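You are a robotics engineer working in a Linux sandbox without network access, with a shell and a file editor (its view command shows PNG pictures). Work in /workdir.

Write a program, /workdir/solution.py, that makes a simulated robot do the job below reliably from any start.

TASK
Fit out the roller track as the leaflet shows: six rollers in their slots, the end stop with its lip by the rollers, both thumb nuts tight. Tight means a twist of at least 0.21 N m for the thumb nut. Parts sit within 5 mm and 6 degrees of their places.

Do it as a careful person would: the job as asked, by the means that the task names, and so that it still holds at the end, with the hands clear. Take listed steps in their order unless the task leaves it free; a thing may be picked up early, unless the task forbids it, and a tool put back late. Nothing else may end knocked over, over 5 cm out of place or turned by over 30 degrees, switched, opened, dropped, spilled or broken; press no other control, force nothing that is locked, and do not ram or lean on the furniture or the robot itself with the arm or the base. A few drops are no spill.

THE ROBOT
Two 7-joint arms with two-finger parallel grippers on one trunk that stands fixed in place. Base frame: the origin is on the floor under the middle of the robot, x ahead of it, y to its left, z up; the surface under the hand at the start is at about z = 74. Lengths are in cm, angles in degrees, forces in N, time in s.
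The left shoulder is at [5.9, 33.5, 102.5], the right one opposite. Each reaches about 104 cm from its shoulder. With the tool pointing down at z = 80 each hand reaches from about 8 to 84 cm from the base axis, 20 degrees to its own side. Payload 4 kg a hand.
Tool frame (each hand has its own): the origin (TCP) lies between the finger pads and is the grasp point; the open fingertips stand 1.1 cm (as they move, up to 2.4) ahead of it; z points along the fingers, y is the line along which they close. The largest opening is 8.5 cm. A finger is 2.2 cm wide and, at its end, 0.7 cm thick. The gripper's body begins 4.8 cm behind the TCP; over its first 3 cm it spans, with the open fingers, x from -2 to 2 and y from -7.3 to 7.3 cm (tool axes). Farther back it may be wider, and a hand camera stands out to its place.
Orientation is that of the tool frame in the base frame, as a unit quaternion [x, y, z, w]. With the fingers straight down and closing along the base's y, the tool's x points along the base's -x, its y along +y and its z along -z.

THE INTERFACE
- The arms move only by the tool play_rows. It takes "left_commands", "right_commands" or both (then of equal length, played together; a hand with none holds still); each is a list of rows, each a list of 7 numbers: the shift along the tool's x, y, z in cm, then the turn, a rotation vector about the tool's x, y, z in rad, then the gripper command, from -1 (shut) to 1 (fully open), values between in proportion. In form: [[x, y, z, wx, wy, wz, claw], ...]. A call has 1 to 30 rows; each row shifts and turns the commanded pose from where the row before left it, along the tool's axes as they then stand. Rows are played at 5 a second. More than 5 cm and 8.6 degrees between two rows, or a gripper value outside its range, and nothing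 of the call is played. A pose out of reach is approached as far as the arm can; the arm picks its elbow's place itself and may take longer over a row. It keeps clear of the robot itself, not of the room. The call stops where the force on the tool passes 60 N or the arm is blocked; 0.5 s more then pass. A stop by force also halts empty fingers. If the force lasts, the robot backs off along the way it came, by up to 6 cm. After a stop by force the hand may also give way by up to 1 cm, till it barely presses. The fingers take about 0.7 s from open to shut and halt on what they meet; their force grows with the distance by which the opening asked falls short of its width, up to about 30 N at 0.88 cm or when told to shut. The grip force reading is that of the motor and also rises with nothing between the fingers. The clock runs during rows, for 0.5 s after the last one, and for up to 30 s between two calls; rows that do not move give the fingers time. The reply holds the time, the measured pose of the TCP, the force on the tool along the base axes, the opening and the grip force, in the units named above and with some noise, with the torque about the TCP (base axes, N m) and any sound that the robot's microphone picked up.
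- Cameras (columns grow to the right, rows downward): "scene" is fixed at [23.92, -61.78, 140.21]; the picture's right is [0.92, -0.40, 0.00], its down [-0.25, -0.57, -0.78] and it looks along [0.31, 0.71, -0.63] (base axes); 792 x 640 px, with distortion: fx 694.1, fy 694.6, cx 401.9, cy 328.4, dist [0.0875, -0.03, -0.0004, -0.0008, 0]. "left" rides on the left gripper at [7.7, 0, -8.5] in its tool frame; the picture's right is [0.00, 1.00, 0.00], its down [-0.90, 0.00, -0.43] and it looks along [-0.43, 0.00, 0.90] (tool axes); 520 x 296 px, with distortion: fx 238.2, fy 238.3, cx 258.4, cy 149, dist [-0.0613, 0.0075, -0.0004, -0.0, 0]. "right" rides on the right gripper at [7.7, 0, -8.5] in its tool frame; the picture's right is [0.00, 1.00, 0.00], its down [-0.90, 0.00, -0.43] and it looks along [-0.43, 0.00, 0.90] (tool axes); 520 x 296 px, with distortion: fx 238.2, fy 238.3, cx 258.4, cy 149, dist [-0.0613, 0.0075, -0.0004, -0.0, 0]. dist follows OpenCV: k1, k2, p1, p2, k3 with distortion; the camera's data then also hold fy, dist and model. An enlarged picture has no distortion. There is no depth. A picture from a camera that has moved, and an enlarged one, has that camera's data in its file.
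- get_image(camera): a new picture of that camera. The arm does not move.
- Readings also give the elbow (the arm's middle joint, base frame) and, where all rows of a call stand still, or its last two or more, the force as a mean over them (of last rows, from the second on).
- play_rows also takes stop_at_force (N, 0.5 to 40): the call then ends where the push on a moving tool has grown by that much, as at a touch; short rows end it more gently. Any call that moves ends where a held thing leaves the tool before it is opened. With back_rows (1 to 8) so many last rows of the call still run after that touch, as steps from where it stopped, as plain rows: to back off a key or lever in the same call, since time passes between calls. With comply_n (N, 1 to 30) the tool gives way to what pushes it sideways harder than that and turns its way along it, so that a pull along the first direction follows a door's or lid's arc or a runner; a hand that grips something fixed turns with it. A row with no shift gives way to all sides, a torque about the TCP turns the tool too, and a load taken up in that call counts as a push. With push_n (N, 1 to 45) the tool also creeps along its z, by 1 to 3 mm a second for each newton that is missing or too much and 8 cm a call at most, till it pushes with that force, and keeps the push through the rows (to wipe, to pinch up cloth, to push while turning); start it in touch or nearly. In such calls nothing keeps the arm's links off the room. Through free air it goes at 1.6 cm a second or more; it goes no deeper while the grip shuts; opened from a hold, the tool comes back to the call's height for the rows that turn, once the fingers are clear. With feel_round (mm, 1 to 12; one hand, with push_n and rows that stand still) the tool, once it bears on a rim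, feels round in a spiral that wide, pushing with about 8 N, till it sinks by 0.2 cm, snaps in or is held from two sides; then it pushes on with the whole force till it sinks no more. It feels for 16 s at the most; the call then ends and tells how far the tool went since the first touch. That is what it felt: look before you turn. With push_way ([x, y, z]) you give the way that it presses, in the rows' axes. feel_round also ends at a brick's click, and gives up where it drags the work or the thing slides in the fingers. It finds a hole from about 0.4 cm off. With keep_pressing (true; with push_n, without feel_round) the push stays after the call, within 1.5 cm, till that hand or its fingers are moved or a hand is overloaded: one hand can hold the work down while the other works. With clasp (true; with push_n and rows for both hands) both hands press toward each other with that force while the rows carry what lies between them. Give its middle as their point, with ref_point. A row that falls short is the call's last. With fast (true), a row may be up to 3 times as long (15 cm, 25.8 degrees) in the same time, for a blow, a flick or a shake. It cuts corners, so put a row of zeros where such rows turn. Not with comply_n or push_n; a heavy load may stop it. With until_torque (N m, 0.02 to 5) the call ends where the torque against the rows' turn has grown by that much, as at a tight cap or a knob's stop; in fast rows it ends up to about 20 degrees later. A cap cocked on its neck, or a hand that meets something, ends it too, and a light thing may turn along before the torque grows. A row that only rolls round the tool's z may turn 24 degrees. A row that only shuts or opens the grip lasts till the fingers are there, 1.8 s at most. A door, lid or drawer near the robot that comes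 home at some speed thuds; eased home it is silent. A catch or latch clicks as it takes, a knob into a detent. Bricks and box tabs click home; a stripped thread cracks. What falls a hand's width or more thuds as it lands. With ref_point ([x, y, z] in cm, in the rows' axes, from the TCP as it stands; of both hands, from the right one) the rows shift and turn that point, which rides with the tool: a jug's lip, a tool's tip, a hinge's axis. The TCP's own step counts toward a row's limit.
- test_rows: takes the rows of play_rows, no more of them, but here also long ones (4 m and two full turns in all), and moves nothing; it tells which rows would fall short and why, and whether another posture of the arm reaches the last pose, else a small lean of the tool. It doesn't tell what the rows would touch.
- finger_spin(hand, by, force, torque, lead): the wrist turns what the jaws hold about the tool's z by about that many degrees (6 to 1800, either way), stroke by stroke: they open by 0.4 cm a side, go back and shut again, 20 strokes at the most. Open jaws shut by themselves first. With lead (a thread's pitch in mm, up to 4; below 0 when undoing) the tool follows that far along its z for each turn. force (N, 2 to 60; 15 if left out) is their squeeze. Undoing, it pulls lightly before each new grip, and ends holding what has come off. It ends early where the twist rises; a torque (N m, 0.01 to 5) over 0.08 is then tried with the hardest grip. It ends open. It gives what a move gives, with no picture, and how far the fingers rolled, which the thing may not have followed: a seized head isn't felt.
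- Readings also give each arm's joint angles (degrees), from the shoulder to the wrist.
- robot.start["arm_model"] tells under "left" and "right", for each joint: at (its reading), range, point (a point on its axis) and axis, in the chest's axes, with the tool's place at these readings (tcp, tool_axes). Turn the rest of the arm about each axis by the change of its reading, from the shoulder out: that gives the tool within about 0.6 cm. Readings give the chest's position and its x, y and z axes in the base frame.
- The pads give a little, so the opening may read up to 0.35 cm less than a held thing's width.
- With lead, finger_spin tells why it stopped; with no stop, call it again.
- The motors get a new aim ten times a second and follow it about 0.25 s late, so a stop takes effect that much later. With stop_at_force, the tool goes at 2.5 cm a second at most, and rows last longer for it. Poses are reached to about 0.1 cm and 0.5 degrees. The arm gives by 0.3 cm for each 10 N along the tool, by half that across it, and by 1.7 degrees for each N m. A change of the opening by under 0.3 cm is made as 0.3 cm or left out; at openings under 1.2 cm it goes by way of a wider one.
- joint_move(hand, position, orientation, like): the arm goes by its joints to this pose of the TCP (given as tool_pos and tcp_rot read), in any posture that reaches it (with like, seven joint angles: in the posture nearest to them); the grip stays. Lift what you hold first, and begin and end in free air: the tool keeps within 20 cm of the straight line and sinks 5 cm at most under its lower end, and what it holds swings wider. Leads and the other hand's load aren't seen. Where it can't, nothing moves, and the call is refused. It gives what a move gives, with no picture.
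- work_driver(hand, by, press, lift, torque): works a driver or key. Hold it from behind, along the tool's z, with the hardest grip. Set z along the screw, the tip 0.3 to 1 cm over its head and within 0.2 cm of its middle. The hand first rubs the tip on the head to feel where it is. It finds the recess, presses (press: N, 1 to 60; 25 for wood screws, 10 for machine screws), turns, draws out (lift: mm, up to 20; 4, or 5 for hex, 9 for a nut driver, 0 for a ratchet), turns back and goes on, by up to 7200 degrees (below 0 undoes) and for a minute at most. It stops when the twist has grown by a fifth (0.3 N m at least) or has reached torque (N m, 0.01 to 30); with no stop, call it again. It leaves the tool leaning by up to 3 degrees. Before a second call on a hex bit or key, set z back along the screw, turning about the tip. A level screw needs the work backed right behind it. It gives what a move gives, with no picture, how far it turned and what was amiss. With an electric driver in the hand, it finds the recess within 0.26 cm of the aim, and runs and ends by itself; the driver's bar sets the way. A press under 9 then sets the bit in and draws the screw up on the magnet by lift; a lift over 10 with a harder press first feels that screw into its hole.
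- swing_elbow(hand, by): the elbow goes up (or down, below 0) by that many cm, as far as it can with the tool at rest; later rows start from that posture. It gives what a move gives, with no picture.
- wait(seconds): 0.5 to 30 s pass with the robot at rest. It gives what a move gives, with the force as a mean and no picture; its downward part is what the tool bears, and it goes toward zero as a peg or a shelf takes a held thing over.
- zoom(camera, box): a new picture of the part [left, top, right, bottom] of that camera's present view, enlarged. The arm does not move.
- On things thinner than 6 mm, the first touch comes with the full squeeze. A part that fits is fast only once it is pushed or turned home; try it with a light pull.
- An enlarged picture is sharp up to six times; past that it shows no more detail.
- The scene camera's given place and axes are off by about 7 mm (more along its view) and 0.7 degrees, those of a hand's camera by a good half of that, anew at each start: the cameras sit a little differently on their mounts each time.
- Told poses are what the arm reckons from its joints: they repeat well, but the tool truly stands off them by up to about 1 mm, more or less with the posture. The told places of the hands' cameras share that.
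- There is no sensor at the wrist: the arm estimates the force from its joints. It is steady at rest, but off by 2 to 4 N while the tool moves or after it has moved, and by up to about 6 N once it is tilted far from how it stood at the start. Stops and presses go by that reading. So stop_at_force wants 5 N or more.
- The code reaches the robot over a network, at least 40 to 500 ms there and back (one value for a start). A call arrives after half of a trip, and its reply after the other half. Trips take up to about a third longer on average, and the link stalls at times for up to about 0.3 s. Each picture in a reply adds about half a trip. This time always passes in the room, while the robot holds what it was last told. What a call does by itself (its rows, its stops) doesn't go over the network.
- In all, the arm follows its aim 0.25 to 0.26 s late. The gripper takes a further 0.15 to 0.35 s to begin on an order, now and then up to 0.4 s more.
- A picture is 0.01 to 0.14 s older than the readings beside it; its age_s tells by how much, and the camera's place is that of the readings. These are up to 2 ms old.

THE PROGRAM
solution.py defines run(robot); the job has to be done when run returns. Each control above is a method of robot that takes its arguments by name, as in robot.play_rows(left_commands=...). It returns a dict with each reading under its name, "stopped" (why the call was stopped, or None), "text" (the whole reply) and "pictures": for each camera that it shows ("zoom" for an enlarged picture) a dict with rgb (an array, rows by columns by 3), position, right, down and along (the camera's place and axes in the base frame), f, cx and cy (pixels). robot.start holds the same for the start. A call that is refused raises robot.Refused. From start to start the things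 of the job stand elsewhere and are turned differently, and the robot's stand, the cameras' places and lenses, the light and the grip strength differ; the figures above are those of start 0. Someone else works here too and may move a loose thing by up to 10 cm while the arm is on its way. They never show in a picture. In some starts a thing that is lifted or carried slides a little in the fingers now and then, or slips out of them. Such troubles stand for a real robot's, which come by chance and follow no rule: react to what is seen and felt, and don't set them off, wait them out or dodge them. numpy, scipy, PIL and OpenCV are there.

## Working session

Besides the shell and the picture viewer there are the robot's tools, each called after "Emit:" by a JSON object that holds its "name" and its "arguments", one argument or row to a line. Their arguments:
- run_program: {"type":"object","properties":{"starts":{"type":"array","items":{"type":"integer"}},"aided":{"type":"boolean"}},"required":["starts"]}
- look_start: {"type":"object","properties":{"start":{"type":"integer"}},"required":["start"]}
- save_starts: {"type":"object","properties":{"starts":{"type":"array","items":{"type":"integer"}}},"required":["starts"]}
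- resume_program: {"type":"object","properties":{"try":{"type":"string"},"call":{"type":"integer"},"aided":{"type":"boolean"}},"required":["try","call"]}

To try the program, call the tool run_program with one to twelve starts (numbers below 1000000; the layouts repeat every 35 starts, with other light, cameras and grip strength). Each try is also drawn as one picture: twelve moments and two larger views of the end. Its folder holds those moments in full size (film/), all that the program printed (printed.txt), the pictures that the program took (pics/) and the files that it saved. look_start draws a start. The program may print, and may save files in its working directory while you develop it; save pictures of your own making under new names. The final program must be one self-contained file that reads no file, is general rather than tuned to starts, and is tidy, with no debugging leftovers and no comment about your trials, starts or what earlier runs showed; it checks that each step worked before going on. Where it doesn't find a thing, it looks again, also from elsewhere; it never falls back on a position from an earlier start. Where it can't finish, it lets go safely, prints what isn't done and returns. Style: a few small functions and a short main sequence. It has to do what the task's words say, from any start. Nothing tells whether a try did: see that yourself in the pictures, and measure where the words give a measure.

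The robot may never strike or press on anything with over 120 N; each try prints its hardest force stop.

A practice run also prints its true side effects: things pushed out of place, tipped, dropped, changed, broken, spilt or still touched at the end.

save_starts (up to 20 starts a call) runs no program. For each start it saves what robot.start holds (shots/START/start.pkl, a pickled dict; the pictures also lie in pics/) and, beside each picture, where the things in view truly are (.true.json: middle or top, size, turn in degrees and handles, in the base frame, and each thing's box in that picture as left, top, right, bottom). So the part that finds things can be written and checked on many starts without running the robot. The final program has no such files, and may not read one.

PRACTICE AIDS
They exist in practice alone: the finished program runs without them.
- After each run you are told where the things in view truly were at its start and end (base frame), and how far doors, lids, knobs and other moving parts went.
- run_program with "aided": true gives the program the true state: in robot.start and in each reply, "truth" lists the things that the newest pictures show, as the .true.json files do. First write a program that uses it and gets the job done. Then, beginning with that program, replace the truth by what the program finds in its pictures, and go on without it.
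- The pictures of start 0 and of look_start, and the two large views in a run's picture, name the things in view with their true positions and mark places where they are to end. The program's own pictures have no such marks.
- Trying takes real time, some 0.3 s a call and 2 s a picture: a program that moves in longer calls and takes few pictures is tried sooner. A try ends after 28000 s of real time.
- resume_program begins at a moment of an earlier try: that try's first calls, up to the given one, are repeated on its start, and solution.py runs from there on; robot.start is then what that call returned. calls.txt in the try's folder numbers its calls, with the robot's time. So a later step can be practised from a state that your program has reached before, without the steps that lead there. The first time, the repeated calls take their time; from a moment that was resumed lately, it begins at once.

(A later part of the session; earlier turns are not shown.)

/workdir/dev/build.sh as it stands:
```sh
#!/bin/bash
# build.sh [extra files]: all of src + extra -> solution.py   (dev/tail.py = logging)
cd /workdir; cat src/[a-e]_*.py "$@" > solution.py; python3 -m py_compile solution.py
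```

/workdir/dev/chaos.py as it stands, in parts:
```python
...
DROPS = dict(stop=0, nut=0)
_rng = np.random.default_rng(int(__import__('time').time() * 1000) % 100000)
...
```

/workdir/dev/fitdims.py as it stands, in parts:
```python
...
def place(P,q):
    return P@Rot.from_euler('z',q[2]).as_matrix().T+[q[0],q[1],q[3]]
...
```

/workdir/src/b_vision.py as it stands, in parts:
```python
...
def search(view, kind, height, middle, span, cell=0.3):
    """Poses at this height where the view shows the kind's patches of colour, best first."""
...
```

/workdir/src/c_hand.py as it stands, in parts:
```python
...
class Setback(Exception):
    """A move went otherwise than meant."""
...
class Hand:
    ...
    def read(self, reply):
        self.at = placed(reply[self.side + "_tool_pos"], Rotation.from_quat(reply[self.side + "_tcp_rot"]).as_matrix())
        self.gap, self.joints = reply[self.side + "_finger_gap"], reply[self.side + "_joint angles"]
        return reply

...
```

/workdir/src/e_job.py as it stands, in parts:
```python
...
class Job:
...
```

Emit:
{"name": "run_program", "arguments": {
  "starts": [208,209,210,211,212,213,214,215,216,217,218,219],
  "aided": true
}}

```text
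start 208: the program ran to its end; ended at 851 s after 252 calls; force stops 0; side effects: none; picture: runs/040_start208/film.png
truly, at the start (base frame, cm): steel roller middle [59.8, -22.8, 76.3], turned 83.0 degrees; steel roller middle [60.2, 48.0, 76.3], turned 59.0 degrees; steel roller middle [59.0, -29.0, 76.3], turned 83.0 degrees; rubber roller middle [57.0, 42.7, 76.3], turned 59.0 degrees; steel roller middle [53.8, 37.4, 76.3], turned 59.0 degrees; rubber roller middle [60.6, -16.7, 76.3], turned 83.0 degrees; end stop middle [73.4, 21.9, 76.5], turned 7.0 degrees; thumb nut middle [62.1, 11.7, 74.8], turned 21.0 degrees; thumb nut middle [73.3, -2.5, 74.8], turned 96.0 degrees; roller board middle [59.8, -22.8, 74.6], turned -97.0 degrees; tape hub middle [55.3, -40.6, 76.4], turned 90.0 degrees; tape hub middle [64.7, -46.0, 76.4], turned 90.0 degrees; hub board middle [60.0, -46.0, 74.6], turned -90.0 degrees; roller board middle [57.0, 42.7, 74.6], turned -121.0 degrees; tape hub middle [55.3, -51.4, 76.4], turned 90.0 degrees
truly, at the end (base frame, cm): steel roller middle [60.0, 13.0, 78.0], turned 90.0 degrees; steel roller middle [60.1, 18.1, 78.0], turned 90.0 degrees; steel roller middle [60.1, 3.0, 78.0], turned 90.0 degrees; rubber roller middle [60.1, 8.0, 78.0], turned 90.0 degrees; steel roller middle [60.1, 23.0, 78.0], turned 90.0 degrees; rubber roller middle [60.0, -2.0, 78.0], turned 90.0 degrees; end stop middle [60.0, -8.8, 81.5], turned -90.0 degrees; thumb nut middle [67.6, -8.8, 80.2], turned -53.0 degrees; thumb nut middle [52.4, -8.8, 80.2], turned 37.0 degrees; tape hub middle [55.3, -40.6, 76.4], turned 90.0 degrees; tape hub middle [55.3, -51.4, 76.4], turned 90.0 degrees; roller board middle [57.0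, 42.7, 74.6], turned -121.0 degrees; address label middle [54.5, 62.5, 81.5], turned -90.0 degrees; hub board middle [60.0, -46.0, 74.6], turned -90.0 degrees; tape hub middle [64.7, -46.0, 76.4], turned 90.0 degrees; label feeder middle [58.6, 62.5, 77.7], turned -90.0 degrees
truly, parts that move: teal mailer right inner wall turns from 90 (shut) to 0 (open) degrees: 0 at the start, 0 to 0 on the way, 0 at the end; teal mailer right wall top turns from 90 (shut) to 0 (open) degrees: 0 at the start, 0 to 0 on the way, 0 at the end

start 209: the program ran to its end; ended at 827 s after 245 calls; force stops 0; side effects: none; picture: runs/040_start209/film.png
truly, at the start (base frame, cm): steel roller middle [54.2, -24.0, 76.3], turned 90.0 degrees; steel roller middle [60.8, 47.4, 76.3], turned 77.0 degrees; steel roller middle [54.2, -30.2, 76.3], turned 90.0 degrees; rubber roller middle [59.3, 41.4, 76.3], turned 77.0 degrees; steel roller middle [57.9, 35.4, 76.3], turned 77.0 degrees; rubber roller middle [54.2, -17.8, 76.3], turned 90.0 degrees; end stop middle [59.2, 13.8, 76.5], turned 0.0 degrees; thumb nut middle [73.9, -5.2, 74.8], turned -23.0 degrees; thumb nut middle [75.0, -14.0, 74.8], turned -43.0 degrees; roller board middle [54.2, -24.0, 74.6], turned -90.0 degrees; tape hub middle [55.3, -40.6, 76.4], turned 90.0 degrees
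truly, at the end (base frame, cm): steel roller middle [60.1, 13.0, 78.0], turned 90.0 degrees; steel roller middle [60.0, 18.0, 78.0], turned 90.0 degrees; steel roller middle [60.1, 3.0, 78.0], turned 90.0 degrees; rubber roller middle [60.1, 8.0, 78.0], turned 90.0 degrees; steel roller middle [60.0, 23.0, 78.0], turned 90.0 degrees; rubber roller middle [60.1, -2.0, 78.0], turned 90.0 degrees; end stop middle [60.0, -8.8, 81.5], turned -90.0 degrees; thumb nut middle [52.4, -8.8, 80.2], turned -81.0 degrees; thumb nut middle [67.6, -8.8, 80.2], turned 154.0 degrees; tape hub middle [55.3, -40.6, 76.4], turned 90.0 degrees; tape hub middle [55.3, -51.4, 76.4], turned 90.0 degrees; address label middle [54.6, 62.5, 81.5], turned -90.0 degrees; roller board middle [59.3, 41.4, 74.6], turned -103.0 degrees; hub board middle [60.0, -46.0, 74.6], turned -90.0 degrees; roller board middle [54.2, -24.0, 74.6], turned -90.0 degrees; tape hub middle [64.7, -46.0, 76.4], turned 90.0 degrees
truly, parts that move: teal mailer right inner wall turns from 90 (shut) to 0 (open) degrees: 0 at the start, 0 to 0 on the way, 0 at the end; teal mailer right lid wing turns from 90 (shut) to 0 (open) degrees: 0 at the start, 0 to 0 on the way, 0 at the end

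start 210: the program ran to its end; ended at 908 s after 245 calls; force stops 0; side effects: none; picture: runs/040_start210/film.png
truly, at the start (base frame, cm): steel roller middle [55.2, -23.2, 76.3], turned 94.0 degrees; steel roller middle [60.2, 45.5, 76.3], turned 69.0 degrees; steel roller middle [55.6, -29.4, 76.3], turned 94.0 degrees; rubber roller middle [58.0, 39.7, 76.3], turned 69.0 degrees; steel roller middle [55.8, 33.9, 76.3], turned 69.0 degrees; rubber roller middle [54.8, -17.0, 76.3], turned 94.0 degrees; end stop middle [75.1, 16.7, 76.5], turned 13.0 degrees; thumb nut middle [58.0, 11.9, 74.8], turned -157.0 degrees; thumb nut middle [72.0, -16.3, 74.8], turned -47.0 degrees; roller board middle [55.2, -23.2, 74.6], turned -86.0 degrees; tape hub middle [55.3, -40.6, 76.4], turned 90.0 degrees; roller board middle [58.0, 39.7, 74.6], turned -111.0 degrees
truly, at the end (base frame, cm): steel roller middle [60.0, 13.0, 78.0], turned 90.0 degrees; steel roller middle [60.0, 18.0, 78.0], turned 90.0 degrees; steel roller middle [59.9, 3.0, 78.0], turned 90.0 degrees; rubber roller middle [60.1, 8.0, 78.0], turned 90.0 degrees; steel roller middle [60.1, 23.0, 78.0], turned 90.0 degrees; rubber roller middle [60.0, -2.0, 78.0], turned 90.0 degrees; end stop middle [60.1, -8.9, 81.5], turned -90.0 degrees; thumb nut middle [52.4, -8.8, 80.2], turned -106.0 degrees; tape hub middle [55.3, -40.6, 76.4], turned 90.0 degrees; tape hub middle [55.3, -51.4, 76.4], turned 90.0 degrees; address label middle [54.6, 62.5, 81.5], turned -90.0 degrees; roller board middle [58.0, 39.7, 74.6], turned -111.0 degrees; hub board middle [60.0, -46.0, 74.6], turned -90.0 degrees; tape hub middle [64.7, -46.0, 76.4], turned 90.0 degrees; roller board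 middle [55.2, -23.2, 74.6], turned -86.0 degrees; label feeder middle [58.6, 62.5, 77.7], turned -90.0 degrees

start 211: the program ran to its end; ended at 874 s after 253 calls; force stops 0; side effects: none; picture: runs/040_start211/film.png
truly, at the start (base frame, cm): steel roller middle [57.1, -22.8, 76.3], turned 107.0 degrees; steel roller middle [53.7, 43.4, 76.3], turned 91.0 degrees; steel roller middle [58.9, -28.8, 76.3], turned 107.0 degrees; rubber roller middle [53.8, 37.2, 76.3], turned 91.0 degrees; steel roller middle [53.9, 31.0, 76.3], turned 91.0 degrees; rubber roller middle [55.3, -16.9, 76.3], turned 107.0 degrees; end stop middle [76.0, 12.4, 76.5], turned -7.0 degrees; thumb nut middle [75.3, -2.8, 74.8], turned 50.0 degrees; thumb nut middle [76.1, -10.2, 74.8], turned 32.0 degrees; roller board middle [57.1, -22.8, 74.6], turned -73.0 degrees; tape hub middle [55.3, -40.6, 76.4], turned 90.0 degrees; roller board middle [53.8, 37.2, 74.6], turned -89.0 degrees; hub board middle [60.0, -46.0, 74.6], turned -90.0 degrees; tape hub middle [64.7, -46.0, 76.4], turned 90.0 degrees; tape hub middle [55.3, -51.4, 76.4], turned 90.0 degrees
truly, at the end (base frame, cm): steel roller middle [60.1, 13.0, 78.0], turned 90.0 degrees; steel roller middle [60.0, 18.0, 78.0], turned 90.0 degrees; steel roller middle [60.1, 3.0, 78.0], turned 90.0 degrees; rubber roller middle [60.0, 8.0, 78.0], turned 90.0 degrees; steel roller middle [60.0, 23.0, 78.0], turned 90.0 degrees; rubber roller middle [60.0, -2.0, 78.0], turned 90.0 degrees; end stop middle [60.1, -8.9, 81.5], turned -90.0 degrees; thumb nut middle [67.6, -8.8, 80.2], turned -151.0 degrees; tape hub middle [55.3, -40.6, 76.4], turned 90.0 degrees; roller board middle [53.8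, 37.2, 74.6], turned -89.0 degrees; tape hub middle [55.3, -51.4, 76.4], turned 90.0 degrees; address label middle [54.5, 62.5, 81.5], turned -90.0 degrees; hub board middle [60.0, -46.0, 74.6], turned -90.0 degrees; tape hub middle [64.7, -46.0, 76.4], turned 90.0 degrees; label feeder middle [58.6, 62.5, 77.7], turned -90.0 degrees; roller board middle [57.1, -22.9, 74.6], turned -73.0 degrees
truly, parts that move: teal mailer right inner wall turns from 90 (shut) to 0 (open) degrees: 0 at the start, 0 to 0 on the way, 0 at the end; teal mailer right wall top turns from 90 (shut) to 0 (open) degrees: 0 at the start, 0 to 0 on the way, 0 at the end; teal mailer right outer wall turns from 90 (shut) to 0 (open) degrees: -0 at the start, -0 to -0 on the way, -0 at the end

start 212: the program ran to its end; ended at 872 s after 244 calls; force stops 0; side effects: none; picture: runs/040_start212/film.png
truly, at the start (base frame, cm): steel roller middle [68.4, -23.3, 76.3], turned 104.0 degrees; steel roller middle [56.2, 44.5, 76.3], turned 94.0 degrees; steel roller middle [69.9, -29.3, 76.3], turned 104.0 degrees; rubber roller middle [56.6, 38.3, 76.3], turned 94.0 degrees; steel roller middle [57.0, 32.1, 76.3], turned 94.0 degrees; rubber roller middle [66.9, -17.3, 76.3], turned 104.0 degrees; end stop middle [74.5, 26.4, 76.5], turned 12.0 degrees; thumb nut middle [76.9, 8.3, 74.8], turned -33.0 degrees; thumb nut middle [75.4, -7.3, 74.8], turned 69.0 degrees; roller board middle [56.6, 38.3, 74.6], turned -86.0 degrees; tape hub middle [55.3, -40.6, 76.4], turned 90.0 degrees; roller board middle [68.4, -23.3, 74.6], turned -76.0 degrees
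truly, at the end (base frame, cm): steel roller middle [60.1, 13.1, 78.0], turned 90.0 degrees; steel roller middle [60.1, 18.0, 78.0], turned 90.0 degrees; steel roller middle [60.1, 3.0, 78.0], turned 90.0 degrees; rubber roller middle [60.1, 8.0, 78.0], turned 90.0 degrees; steel roller middle [60.1, 23.0, 78.0], turned 90.0 degrees; rubber roller middle [60.0, -2.0, 78.0], turned 90.0 degrees; end stop middle [60.0, -8.8, 81.5], turned -90.0 degrees; thumb nut middle [52.4, -8.8, 80.2], turned 34.0 degrees; thumb nut middle [67.6, -8.8, 80.2], turned -5.0 degrees; tape hub middle [55.3, -40.6, 76.4], turned 90.0 degrees; tape hub middle [55.3, -51.4, 76.4], turned 90.0 degrees; roller board middle [56.6, 38.3, 74.6], turned -86.0 degrees; address label middle [54.5, 62.5, 81.5], turned -90.0 degrees; hub board middle [60.0, -46.0, 74.6], turned -90.0 degrees; tape hub middle [64.7, -46.0, 76.4], turned 90.0 degrees; label feeder middle [58.6, 62.5, 77.7], turned -90.0 degrees
truly, parts that move: teal mailer right inner wall turns from 90 (shut) to 0 (open) degrees: 0 at the start, 0 to 0 on the way, 0 at the end; teal mailer right wall top turns from 90 (shut) to 0 (open) degrees: 0 at the start, 0 to 0 on the way, 0 at the end

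start 213: the program ran to its end; ended at 909 s after 254 calls; force stops 0; side effects: none; picture: runs/040_start213/film.png
truly, at the start (base frame, cm): steel roller middle [54.4, -24.1, 76.3], turned 98.0 degrees; steel roller middle [50.4, 43.3, 76.3], turned 111.0 degrees; steel roller middle [55.2, -30.2, 76.3], turned 98.0 degrees; rubber roller middle [52.6, 37.5, 76.3], turned 111.0 degrees; steel roller middle [54.8, 31.7, 76.3], turned 111.0 degrees; rubber roller middle [53.5, -17.9, 76.3], turned 98.0 degrees; end stop middle [75.7, 22.2, 76.5], turned 2.0 degrees; thumb nut middle [74.3, 5.1, 74.8], turned 77.0 degrees; thumb nut middle [76.2, -1.8, 74.8], turned -14.0 degrees; roller board middle [54.4, -24.1, 74.6], turned -82.0 degrees; roller board middle [52.6, 37.5, 74.6], turned -69.0 degrees; tape hub middle [55.3, -40.6, 76.4], turned 90.0 degrees; hub board middle [60.0, -46.0, 74.6], turned -90.0 degrees; tape hub middle [64.7, -46.0, 76.4], turned 90.0 degrees; tape hub middle [55.3, -51.4, 76.4], turned 90.0 degrees
truly, at the end (base frame, cm): steel roller middle [60.0, 13.0, 78.0], turned 90.0 degrees; steel roller middle [60.1, 18.0, 78.0], turned 90.0 degrees; steel roller middle [60.0, 3.0, 78.0], turned 90.0 degrees; rubber roller middle [60.1, 8.0, 78.0], turned 90.0 degrees; steel roller middle [60.1, 23.0, 78.0], turned 90.0 degrees; rubber roller middle [59.9, -2.0, 78.0], turned 90.0 degrees; end stop middle [60.1, -8.9, 81.5], turned -90.0 degrees; thumb nut middle [67.6, -8.8, 80.2], turned 78.0 degrees; thumb nut middle [52.4, -8.8, 80.2], turned -60.0 degrees; tape hub middle [55.3, -40.6, 76.4], turned 90.0 degrees; roller board middle [52.6, 37.4, 74.6], turned -69.0 degrees; tape hub middle [55.3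, -51.4, 76.4], turned 90.0 degrees; address label middle [54.6, 62.5, 81.5], turned -90.0 degrees; hub board middle [60.0, -46.0, 74.6], turned -90.0 degrees; roller board middle [54.4, -24.1, 74.6], turned -82.0 degrees; tape hub middle [64.7, -46.0, 76.4], turned 90.0 degrees
truly, parts that move: teal mailer right inner wall turns from 90 (shut) to 0 (open) degrees: 0 at the start, 0 to 0 on the way, 0 at the end

start 214: the program ran to its end; ended at 838 s after 225 calls; force stops 0; side effects: none; picture: runs/040_start214/film.png
truly, at the start (base frame, cm): steel roller middle [59.6, -22.6, 76.3], turned 84.0 degrees; steel roller middle [49.5, 43.0, 76.3], turned 111.0 degrees; steel roller middle [58.9, -28.7, 76.3], turned 84.0 degrees; rubber roller middle [51.7, 37.2, 76.3], turned 111.0 degrees; steel roller middle [54.0, 31.4, 76.3], turned 111.0 degrees; rubber roller middle [60.3, -16.4, 76.3], turned 84.0 degrees; end stop middle [74.3, 20.2, 76.5], turned -172.0 degrees; thumb nut middle [75.4, -1.3, 74.8], turned -92.0 degrees; thumb nut middle [72.0, -10.0, 74.8], turned -74.0 degrees; roller board middle [51.7, 37.2, 74.6], turned -69.0 degrees; roller board middle [59.6, -22.6, 74.6], turned -96.0 degrees; tape hub middle [55.3, -40.6, 76.4], turned 90.0 degrees
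truly, at the end (base frame, cm): steel roller middle [60.0, 13.0, 78.0], turned 90.0 degrees; steel roller middle [60.0, 18.0, 78.0], turned 90.0 degrees; steel roller middle [60.0, 3.0, 78.0], turned 90.0 degrees; rubber roller middle [60.1, 8.0, 78.0], turned 90.0 degrees; steel roller middle [60.1, 23.0, 78.0], turned 90.0 degrees; rubber roller middle [59.9, -2.0, 78.0], turned 90.0 degrees; end stop middle [60.1, -8.8, 81.5], turned -90.0 degrees; thumb nut middle [52.4, -8.8, 80.2], turned -126.0 degrees; thumb nut middle [67.6, -8.8, 80.2], turned -93.0 degrees; tape hub middle [55.3, -40.6, 76.4], turned 90.0 degrees; roller board middle [51.7, 37.2, 74.6], turned -69.0 degrees; tape hub middle [55.3, -51.4, 76.4], turned 90.0 degrees; address label middle [54.5, 62.5, 81.5], turned -90.0 degrees; hub board middle [60.0, -46.0, 74.6], turned -90.0 degrees; tape hub middle [64.7, -46.0, 76.4], turned 90.0 degrees; label feeder middle [58.6, 62.5, 77.7], turned -90.0 degrees
truly, parts that move: teal mailer right inner wall turns from 90 (shut) to 0 (open) degrees: 0 at the start, 0 to 0 on the way, 0 at the end

start 215: the program ran to its end; ended at 957 s after 317 calls; force stops 0; side effects: none; picture: runs/040_start215/film.png
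truly, at the start (base frame, cm): steel roller middle [73.3, -25.9, 76.3], turned 86.0 degrees; steel roller middle [50.5, 42.4, 76.3], turned 121.0 degrees; steel roller middle [72.8, -32.1, 76.3], turned 86.0 degrees; rubber roller middle [53.7, 37.1, 76.3], turned 121.0 degrees; steel roller middle [56.9, 31.8, 76.3], turned 121.0 degrees; rubber roller middle [73.7, -19.7, 76.3], turned 86.0 degrees; end stop middle [79.9, 19.7, 76.5], turned 5.0 degrees; thumb nut middle [66.5, 14.7, 74.8], turned -40.0 degrees; thumb nut middle [63.2, -1.2, 74.8], turned 110.0 degrees; tape hub middle [60.3, -40.6, 76.4], turned 90.0 degrees; roller board middle [73.3, -25.9, 74.6], turned -94.0 degrees; tape hub middle [60.3, -51.4, 76.4], turned 90.0 degrees; hub board middle [65.0, -46.0, 74.6], turned -90.0 degrees; roller board middle [53.7, 37.1, 74.6], turned -59.0 degrees; tape hub middle [69.7, -46.0, 76.4], turned 90.0 degrees
truly, at the end (base frame, cm): steel roller middle [65.0, 13.0, 78.0], turned 90.0 degrees; steel roller middle [65.0, 23.0, 78.0], turned 90.0 degrees; steel roller middle [65.1, 3.1, 78.0], turned 90.0 degrees; rubber roller middle [65.1, 8.0, 78.0], turned 90.0 degrees; steel roller middle [65.1, 18.0, 78.0], turned 90.0 degrees; rubber roller middle [65.1, -1.9, 78.0], turned 90.0 degrees; end stop middle [65.0, -8.7, 81.5], turned -90.0 degrees; thumb nut middle [57.4, -8.8, 80.2], turned -87.0 degrees; thumb nut middle [72.6, -8.8, 80.2], turned -7.0 degrees; roller board middle [53.7, 37.1, 74.6], turned -59.0 degrees; tape hub middle [60.3, -40.6, 76.4], turned 90.0 degrees; tape hub middle [60.3, -51.4, 76.4], turned 90.0 degrees; address label middle [59.5, 62.5, 81.5], turned -90.0 degrees; hub board middle [65.0, -46.0, 74.6], turned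 -90.0 degrees; tape hub middle [69.7, -46.0, 76.4], turned 90.0 degrees; label feeder middle [63.6, 62.5, 77.7], turned -90.0 degrees
truly, parts that move: teal mailer right inner wall turns from 90 (shut) to 0 (open) degrees: 0 at the start, 0 to 0 on the way, 0 at the end

start 216: the program ran to its end; ended at 850 s after 238 calls; force stops 0; side effects: none; picture: runs/040_start216/film.png
truly, at the start (base frame, cm): steel roller middle [53.0, -13.6, 76.3], turned 94.0 degrees; steel roller middle [59.8, 55.1, 76.3], turned 76.0 degrees; steel roller middle [53.4, -19.8, 76.3], turned 94.0 degrees; rubber roller middle [58.3, 49.1, 76.3], turned 76.0 degrees; steel roller middle [56.8, 43.1, 76.3], turned 76.0 degrees; rubber roller middle [52.5, -7.4, 76.3], turned 94.0 degrees; end stop middle [73.8, 41.2, 76.5], turned 10.0 degrees; thumb nut middle [75.8, 14.1, 74.8], turned 171.0 degrees; thumb nut middle [70.7, -3.9, 74.8], turned -164.0 degrees; roller board middle [53.0, -13.6, 74.6], turned -86.0 degrees; tape hub middle [55.3, -30.6, 76.4], turned 90.0 degrees; roller board middle [58.3, 49.1, 74.6], turned -104.0 degrees; hub board middle [60.0, -36.0, 74.6], turned -90.0 degrees; tape hub middle [55.3, -41.4, 76.4], turned 90.0 degrees; tape hub middle [64.7, -36.0, 76.4], turned 90.0 degrees
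truly, at the end (base frame, cm): steel roller middle [60.0, 23.0, 78.0], turned 90.0 degrees; steel roller middle [60.0, 28.0, 78.0], turned 90.0 degrees; steel roller middle [60.0, 13.0, 78.0], turned 90.0 degrees; rubber roller middle [60.0, 18.0, 78.0], turned 90.0 degrees; steel roller middle [60.0, 33.0, 78.0], turned 90.0 degrees; rubber roller middle [60.0, 8.0, 78.0], turned 90.0 degrees; end stop middle [60.0, 1.2, 81.5], turned -90.0 degrees; thumb nut middle [52.4, 1.2, 80.2], turned -83.0 degrees; thumb nut middle [67.6, 1.2, 80.2], turned 107.0 degrees; tape hub middle [55.3, -41.4, 76.4], turned 90.0 degrees; tape hub middle [55.3, -30.6, 76.4], turned 90.0 degrees; roller board middle [58.3, 49.1, 74.6], turned -104.0 degrees; hub board middle [60.0, -36.0, 74.6], turned -90.0 degrees; triple tape dispenser middle [61.5, -57.0, 78.6], turned -90.0 degrees; tape hub middle [64.7, -36.0, 76.4], turned 90.0 degrees; roller board middle [53.0, -13.6, 74.6], turned -86.0 degrees
truly, parts that move: teal mailer right inner wall turns from 90 (shut) to 0 (open) degrees: 0 at the start, 0 to 0 on the way, 0 at the end

start 217: the program ran to its end; ended at 770 s after 217 calls; force stops 0; side effects: none; picture: runs/040_start217/film.png
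truly, at the start (base frame, cm): steel roller middle [49.2, -34.4, 76.3], turned 98.0 degrees; steel roller middle [64.6, 36.5, 76.3], turned 106.0 degrees; steel roller middle [50.1, -40.5, 76.3], turned 98.0 degrees; rubber roller middle [66.3, 30.5, 76.3], turned 106.0 degrees; steel roller middle [67.9, 24.5, 76.3], turned 106.0 degrees; rubber roller middle [48.2, -28.3, 76.3], turned 98.0 degrees; end stop middle [75.0, 7.8, 76.5], turned 9.0 degrees; thumb nut middle [71.7, -11.8, 74.8], turned 145.0 degrees; thumb nut middle [72.0, -19.1, 74.8], turned -172.0 degrees; roller board middle [49.2, -34.4, 74.6], turned -82.0 degrees; roller board middle [66.3, 30.5, 74.6], turned -74.0 degrees
truly, at the end (base frame, cm): steel roller middle [60.0, 3.0, 78.0], turned 90.0 degrees; steel roller middle [60.1, 8.0, 78.0], turned 90.0 degrees; steel roller middle [60.0, -7.0, 78.0], turned 90.0 degrees; rubber roller middle [60.1, -12.0, 78.0], turned 90.0 degrees; steel roller middle [60.1, 13.0, 78.0], turned 90.0 degrees; rubber roller middle [60.0, -2.0, 78.0], turned 90.0 degrees; end stop middle [60.0, -18.8, 81.5], turned -90.0 degrees; thumb nut middle [67.6, -18.8, 80.2], turned 100.0 degrees; thumb nut middle [52.4, -18.8, 80.2], turned 174.0 degrees; address label middle [54.6, 52.5, 81.5], turned -90.0 degrees; roller board middle [49.2, -34.4, 74.6], turned -82.0 degrees; tape hub middle [55.3, -50.6, 76.4], turned 90.0 degrees; teal mailer right inner wall middle [37.3, 59.2, 74.1], turned to 0.0 degrees (shut 90.0, open 0.0); label feeder middle [58.6, 52.5, 77.7], turned -90.0 degrees; teal mailer right wall top middle [37.3, 62.4, 74.1], turned to 0.0 degrees (shut 90.0, open 0.0); tape hub middle [55.3, -61.4, 76.4], turned 90.0 degrees
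truly, parts that move: teal mailer tuck flap turns from 90 (shut) to 0 (open) degrees: -0 at the start, -0 to -0 on the way, -0 at the end; teal mailer right inner wall turns from 90 (shut) to 0 (open) degrees: 0 at the start, 0 to 0 on the way, 0 at the end; teal mailer right wall top turns from 90 (shut) to 0 (open) degrees: 0 at the start, 0 to 0 on the way, 0 at the end

start 218: the program ran to its end; ended at 859 s after 250 calls; force stops 0; side effects: none; picture: runs/040_start218/film.png
truly, at the start (base frame, cm): steel roller middle [50.3, -20.9, 76.3], turned 100.0 degrees; steel roller middle [54.0, 42.6, 76.3], turned 92.0 degrees; steel roller middle [51.4, -27.0, 76.3], turned 100.0 degrees; rubber roller middle [54.2, 36.4, 76.3], turned 92.0 degrees; steel roller middle [54.4, 30.2, 76.3], turned 92.0 degrees; rubber roller middle [49.3, -14.8, 76.3], turned 100.0 degrees; end stop middle [74.3, 19.6, 76.5], turned -3.0 degrees; thumb nut middle [75.7, -2.9, 74.8], turned -55.0 degrees; thumb nut middle [70.3, 0.1, 74.8], turned 5.0 degrees; roller board middle [54.2, 36.4, 74.6], turned -88.0 degrees; roller board middle [50.3, -20.9, 74.6], turned -80.0 degrees; tape hub middle [55.3, -40.6, 76.4], turned 90.0 degrees; address label middle [54.5, 62.5, 81.5], turned -90.0 degrees
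truly, at the end (base frame, cm): steel roller middle [60.0, 13.0, 78.0], turned 90.0 degrees; steel roller middle [60.0, 23.0, 78.0], turned 90.0 degrees; steel roller middle [60.1, 3.0, 78.0], turned 90.0 degrees; rubber roller middle [60.0, 8.0, 78.0], turned 90.0 degrees; steel roller middle [60.1, 18.0, 78.0], turned 90.0 degrees; rubber roller middle [60.0, -2.0, 78.0], turned 90.0 degrees; end stop middle [60.0, -8.9, 81.5], turned -90.0 degrees; thumb nut middle [67.6, -8.8, 80.2], turned 1.0 degrees; tape hub middle [55.3, -40.6, 76.4], turned 90.0 degrees; tape hub middle [55.3, -51.4, 76.4], turned 90.0 degrees; roller board middle [54.2, 36.3, 74.6], turned -88.0 degrees; hub board middle [60.0, -46.0, 74.6], turned -90.0 degrees; roller board middle [50.3, -20.9, 74.6], turned -80.0 degrees; tape hub middle [64.7, -46.0, 76.4], turned 90.0 degrees; label feeder middle [58.6, 62.5, 77.7], turned -90.0 degrees; triple tape dispenser middle [61.5, -67.0, 78.6], turned -90.0 degrees
truly, parts that move: teal mailer right inner wall turns from 90 (shut) to 0 (open) degrees: 0 at the start, 0 to 0 on the way, 0 at the end

start 219: the program ran to its end; ended at 892 s after 253 calls; force stops 0; side effects: none; picture: runs/040_start219/film.png
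truly, at the start (base frame, cm): steel roller middle [50.8, -22.5, 76.3], turned 107.0 degrees; steel roller middle [46.7, 44.0, 76.3], turned 120.0 degrees; steel roller middle [52.6, -28.5, 76.3], turned 107.0 degrees; rubber roller middle [49.8, 38.6, 76.3], turned 120.0 degrees; steel roller middle [52.9, 33.2, 76.3], turned 120.0 degrees; rubber roller middle [48.9, -16.6, 76.3], turned 107.0 degrees; end stop middle [74.8, 22.9, 76.5], turned -15.0 degrees; thumb nut middle [62.4, 0.8, 74.8], turned 27.0 degrees; thumb nut middle [76.5, -4.9, 74.8], turned -80.0 degrees; roller board middle [50.8, -22.5, 74.6], turned -73.0 degrees; roller board middle [49.8, 38.6, 74.6], turned -60.0 degrees; tape hub middle [55.3, -40.6, 76.4], turned 90.0 degrees
truly, at the end (base frame, cm): steel roller middle [60.1, 13.0, 78.0], turned 90.0 degrees; steel roller middle [60.1, 18.0, 78.0], turned 90.0 degrees; steel roller middle [60.1, 3.1, 78.0], turned 90.0 degrees; rubber roller middle [60.0, 8.0, 78.0], turned 90.0 degrees; steel roller middle [60.0, 23.0, 78.0], turned 90.0 degrees; rubber roller middle [60.1, -2.0, 78.0], turned 90.0 degrees; end stop middle [60.0, -8.8, 81.5], turned -90.0 degrees; thumb nut middle [67.6, -8.8, 80.2], turned 4.0 degrees; thumb nut middle [52.4, -8.8, 80.2], turned 105.0 degrees; roller board middle [49.8, 38.6, 74.6], turned -60.0 degrees; tape hub middle [55.3, -40.6, 76.4], turned 90.0 degrees; tape hub middle [55.3, -51.4, 76.4], turned 90.0 degrees; address label middle [54.5, 62.5, 81.5], turned -90.0 degrees; hub board middle [60.0, -46.0, 74.6], turned -90.0 degrees; roller board middle [50.8, -22.6, 74.6], turned -73.0 degrees; tape hub middle [64.7, -46.0, 76.4], turned 90.0 degrees
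truly, parts that move: teal mailer right inner wall turns from 90 (shut) to 0 (open) degrees: 0 at the start, 0 to 0 on the way, 0 at the end
```

```bash
cd /workdir && cat > dev/t73.py <<'E'
# margins in logs
import re,glob,sys,numpy as np
num=lambda s:np.array(s.replace(',',' ').split(),float)
for run in sys.argv[1:]:
  for f in sorted(glob.glob(f'/workdir/runs/{run}*/log.txt')):
    L=open(f).read().split('\n');sh={};tight=[];retry=0;cnt=0;feel=0;nuts=[];maxF=0;gaps=[]
    for i,l in enumerate(L):
        if m:=re.search(r'measure (\w+) .* sh ([\d.]+)',l): sh[m[1]]=min(sh.get(m[1],1),float(m[2]))
        if m:=re.search(r'sight (\w+) .* sh \[([^\]]*)\]',l): sh['s'+m[1]]=min(sh.get('s'+m[1],1),num(m[2]).max());cnt+=1
        if 'PLAN' in l: retry+=max(cnt-3,0)//2;cnt=0
        if 'feel_round' in l: feel+=1
        if m:=re.search(r"finger \w 0 \{'by': 30.*t=[\d.]+ \[([^\]]*)\]",l): p=num(m[1]);tight.append(f'lean{np.hypot(*p[4:]):.0f}')
        if m:=re.search(r'released nut.*true \[([^\]]*)\]',l):
            if abs(num(m[1])[2]-80.2)<.3: nuts.append(float(num(m[1])[2]))
        if m:=re.search(r' F \[([^\]]*)\]',l): maxF=max(maxF,np.linalg.norm(num(m[1])))
    print(f.split('/')[3],' '.join(f'{k}{v:.2f}' for k,v in sorted(sh.items())),'retry',retry,'feel',feel,*tight,nuts,f'F{maxF:.0f}','heard',sum('heard' in l for l in L),L[-2][-8:])
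E
python3 dev/t73.py 040 038
```

```text
040_start208 nut0.86 rubber0.72 snut0.80 srubber0.85 ssteel0.79 sstop0.84 steel0.75 stop0.89 retry 0 feel 0 lean0 lean0 [80.2, 80.2] F6 heard 0 D cpu 75
040_start209 nut0.89 rubber0.78 snut0.88 srubber0.83 ssteel0.80 sstop0.84 steel0.78 stop0.89 retry 0 feel 0 lean0 lean0 [80.2, 80.2] F5 heard 0 D cpu 82
040_start210 nut0.92 rubber0.75 snut0.85 srubber0.74 ssteel0.59 sstop0.89 steel0.76 stop0.91 retry 0 feel 0 lean1 lean0 [80.2, 80.2] F5 heard 0 D cpu 81
040_start211 nut0.94 rubber0.80 snut0.91 srubber0.76 ssteel0.73 sstop0.81 steel0.74 stop0.95 retry 0 feel 2 lean0 lean0 [80.2, 80.2] F13 heard 0 D cpu 74
040_start212 nut0.89 rubber0.72 snut0.85 srubber0.71 ssteel0.74 sstop0.89 steel0.71 stop0.92 retry 0 feel 0 lean0 lean0 [80.2, 80.2] F6 heard 0 D cpu 71
040_start213 nut0.91 rubber0.70 snut0.85 srubber0.72 ssteel0.66 sstop0.83 steel0.76 stop0.91 retry 0 feel 1 lean0 lean0 [80.2, 80.2] F5 heard 0 D cpu 77
040_start214 nut0.76 rubber0.80 snut0.86 srubber0.87 ssteel0.77 sstop0.88 steel0.74 stop0.89 retry 0 feel 0 lean0 lean0 [80.2, 80.2] F5 heard 0 D cpu 75
040_start215 nut0.84 rubber0.75 snut0.81 srubber0.81 ssteel0.66 sstop0.87 steel0.77 stop0.67 retry 1 feel 0 lean3 lean0 [80.2, 80.2] F7 heard 0 D cpu 83
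040_start216 nut0.94 rubber0.76 snut0.72 srubber0.79 ssteel0.76 sstop0.79 steel0.77 stop0.87 retry 0 feel 0 lean0 lean0 [80.2, 80.2] F5 heard 0 D cpu 81
040_start217 nut0.72 rubber0.73 snut0.88 srubber0.80 ssteel0.75 sstop0.89 steel0.76 stop0.67 retry 0 feel 0 lean0 lean0 [80.2, 80.2] F7 heard 0 D cpu 68
040_start218 nut0.57 rubber0.78 snut0.76 srubber0.79 ssteel0.67 sstop0.78 steel0.73 stop0.90 retry 0 feel 0 lean0 lean1 [80.2, 80.2] F5 heard 0 D cpu 83
040_start219 nut0.86 rubber0.75 snut0.91 srubber0.71 ssteel0.74 sstop0.85 steel0.76 stop0.92 retry 0 feel 0 lean0 lean1 [80.2, 80.2] F7 heard 0 D cpu 78
038_start18 nut0.88 retry 0 feel 0 [] F4 heard 1  cpu 416
038_start202 nut0.92 rubber0.77 snut0.86 srubber0.78 ssteel0.68 sstop0.90 steel0.71 stop0.57 retry 0 feel 0 lean0 lean0 [80.2, 80.2] F6 heard 0  cpu 129
038_start205 nut0.82 rubber0.74 snut0.80 srubber0.80 ssteel0.84 sstop0.75 steel0.77 stop0.90 retry 0 feel 0 lean1 lean0 [80.2, 80.2] F6 heard 0  cpu 101
038_start24 nut0.86 rubber0.76 snut0.89 srubber0.76 ssteel0.81 sstop0.90 steel0.68 stop0.76 retry 8 feel 0 lean8 lean0 [80.2, 80.2] F7 heard 0  cpu 145
038_start403 nut0.92 rubber0.81 snut0.86 srubber0.75 ssteel0.80 sstop0.80 steel0.77 stop0.89 retry 0 feel 1 lean0 lean0 [80.2, 80.2] F10 heard 0 D cpu 96
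038_start406 nut0.92 rubber0.80 snut0.85 srubber0.81 ssteel0.81 sstop0.87 steel0.77 stop0.89 retry 0 feel 0 lean0 lean0 [80.2, 80.2] F5 heard 0 D cpu 97
```

```bash
cd /workdir; cat > dev/e_drop3.py <<'E'
DROPS.update(steel=0, rubber=0)
_which = int(_rng.integers(0, 6))
_fit_part0 = Job.fit_part
def _fit_part(job, place):
    if len(job.fitted) == _which: DROPS[place.name] = 1
    if len(job.fitted) >= 6: raise Setback('dev end')
    return _fit_part0(job, place)
Job.fit_part = _fit_part
_LIMIT = 200
E
dev/build.sh dev/chaos.py dev/e_drop3.py dev/tail.py
```

```text
(no output)
```

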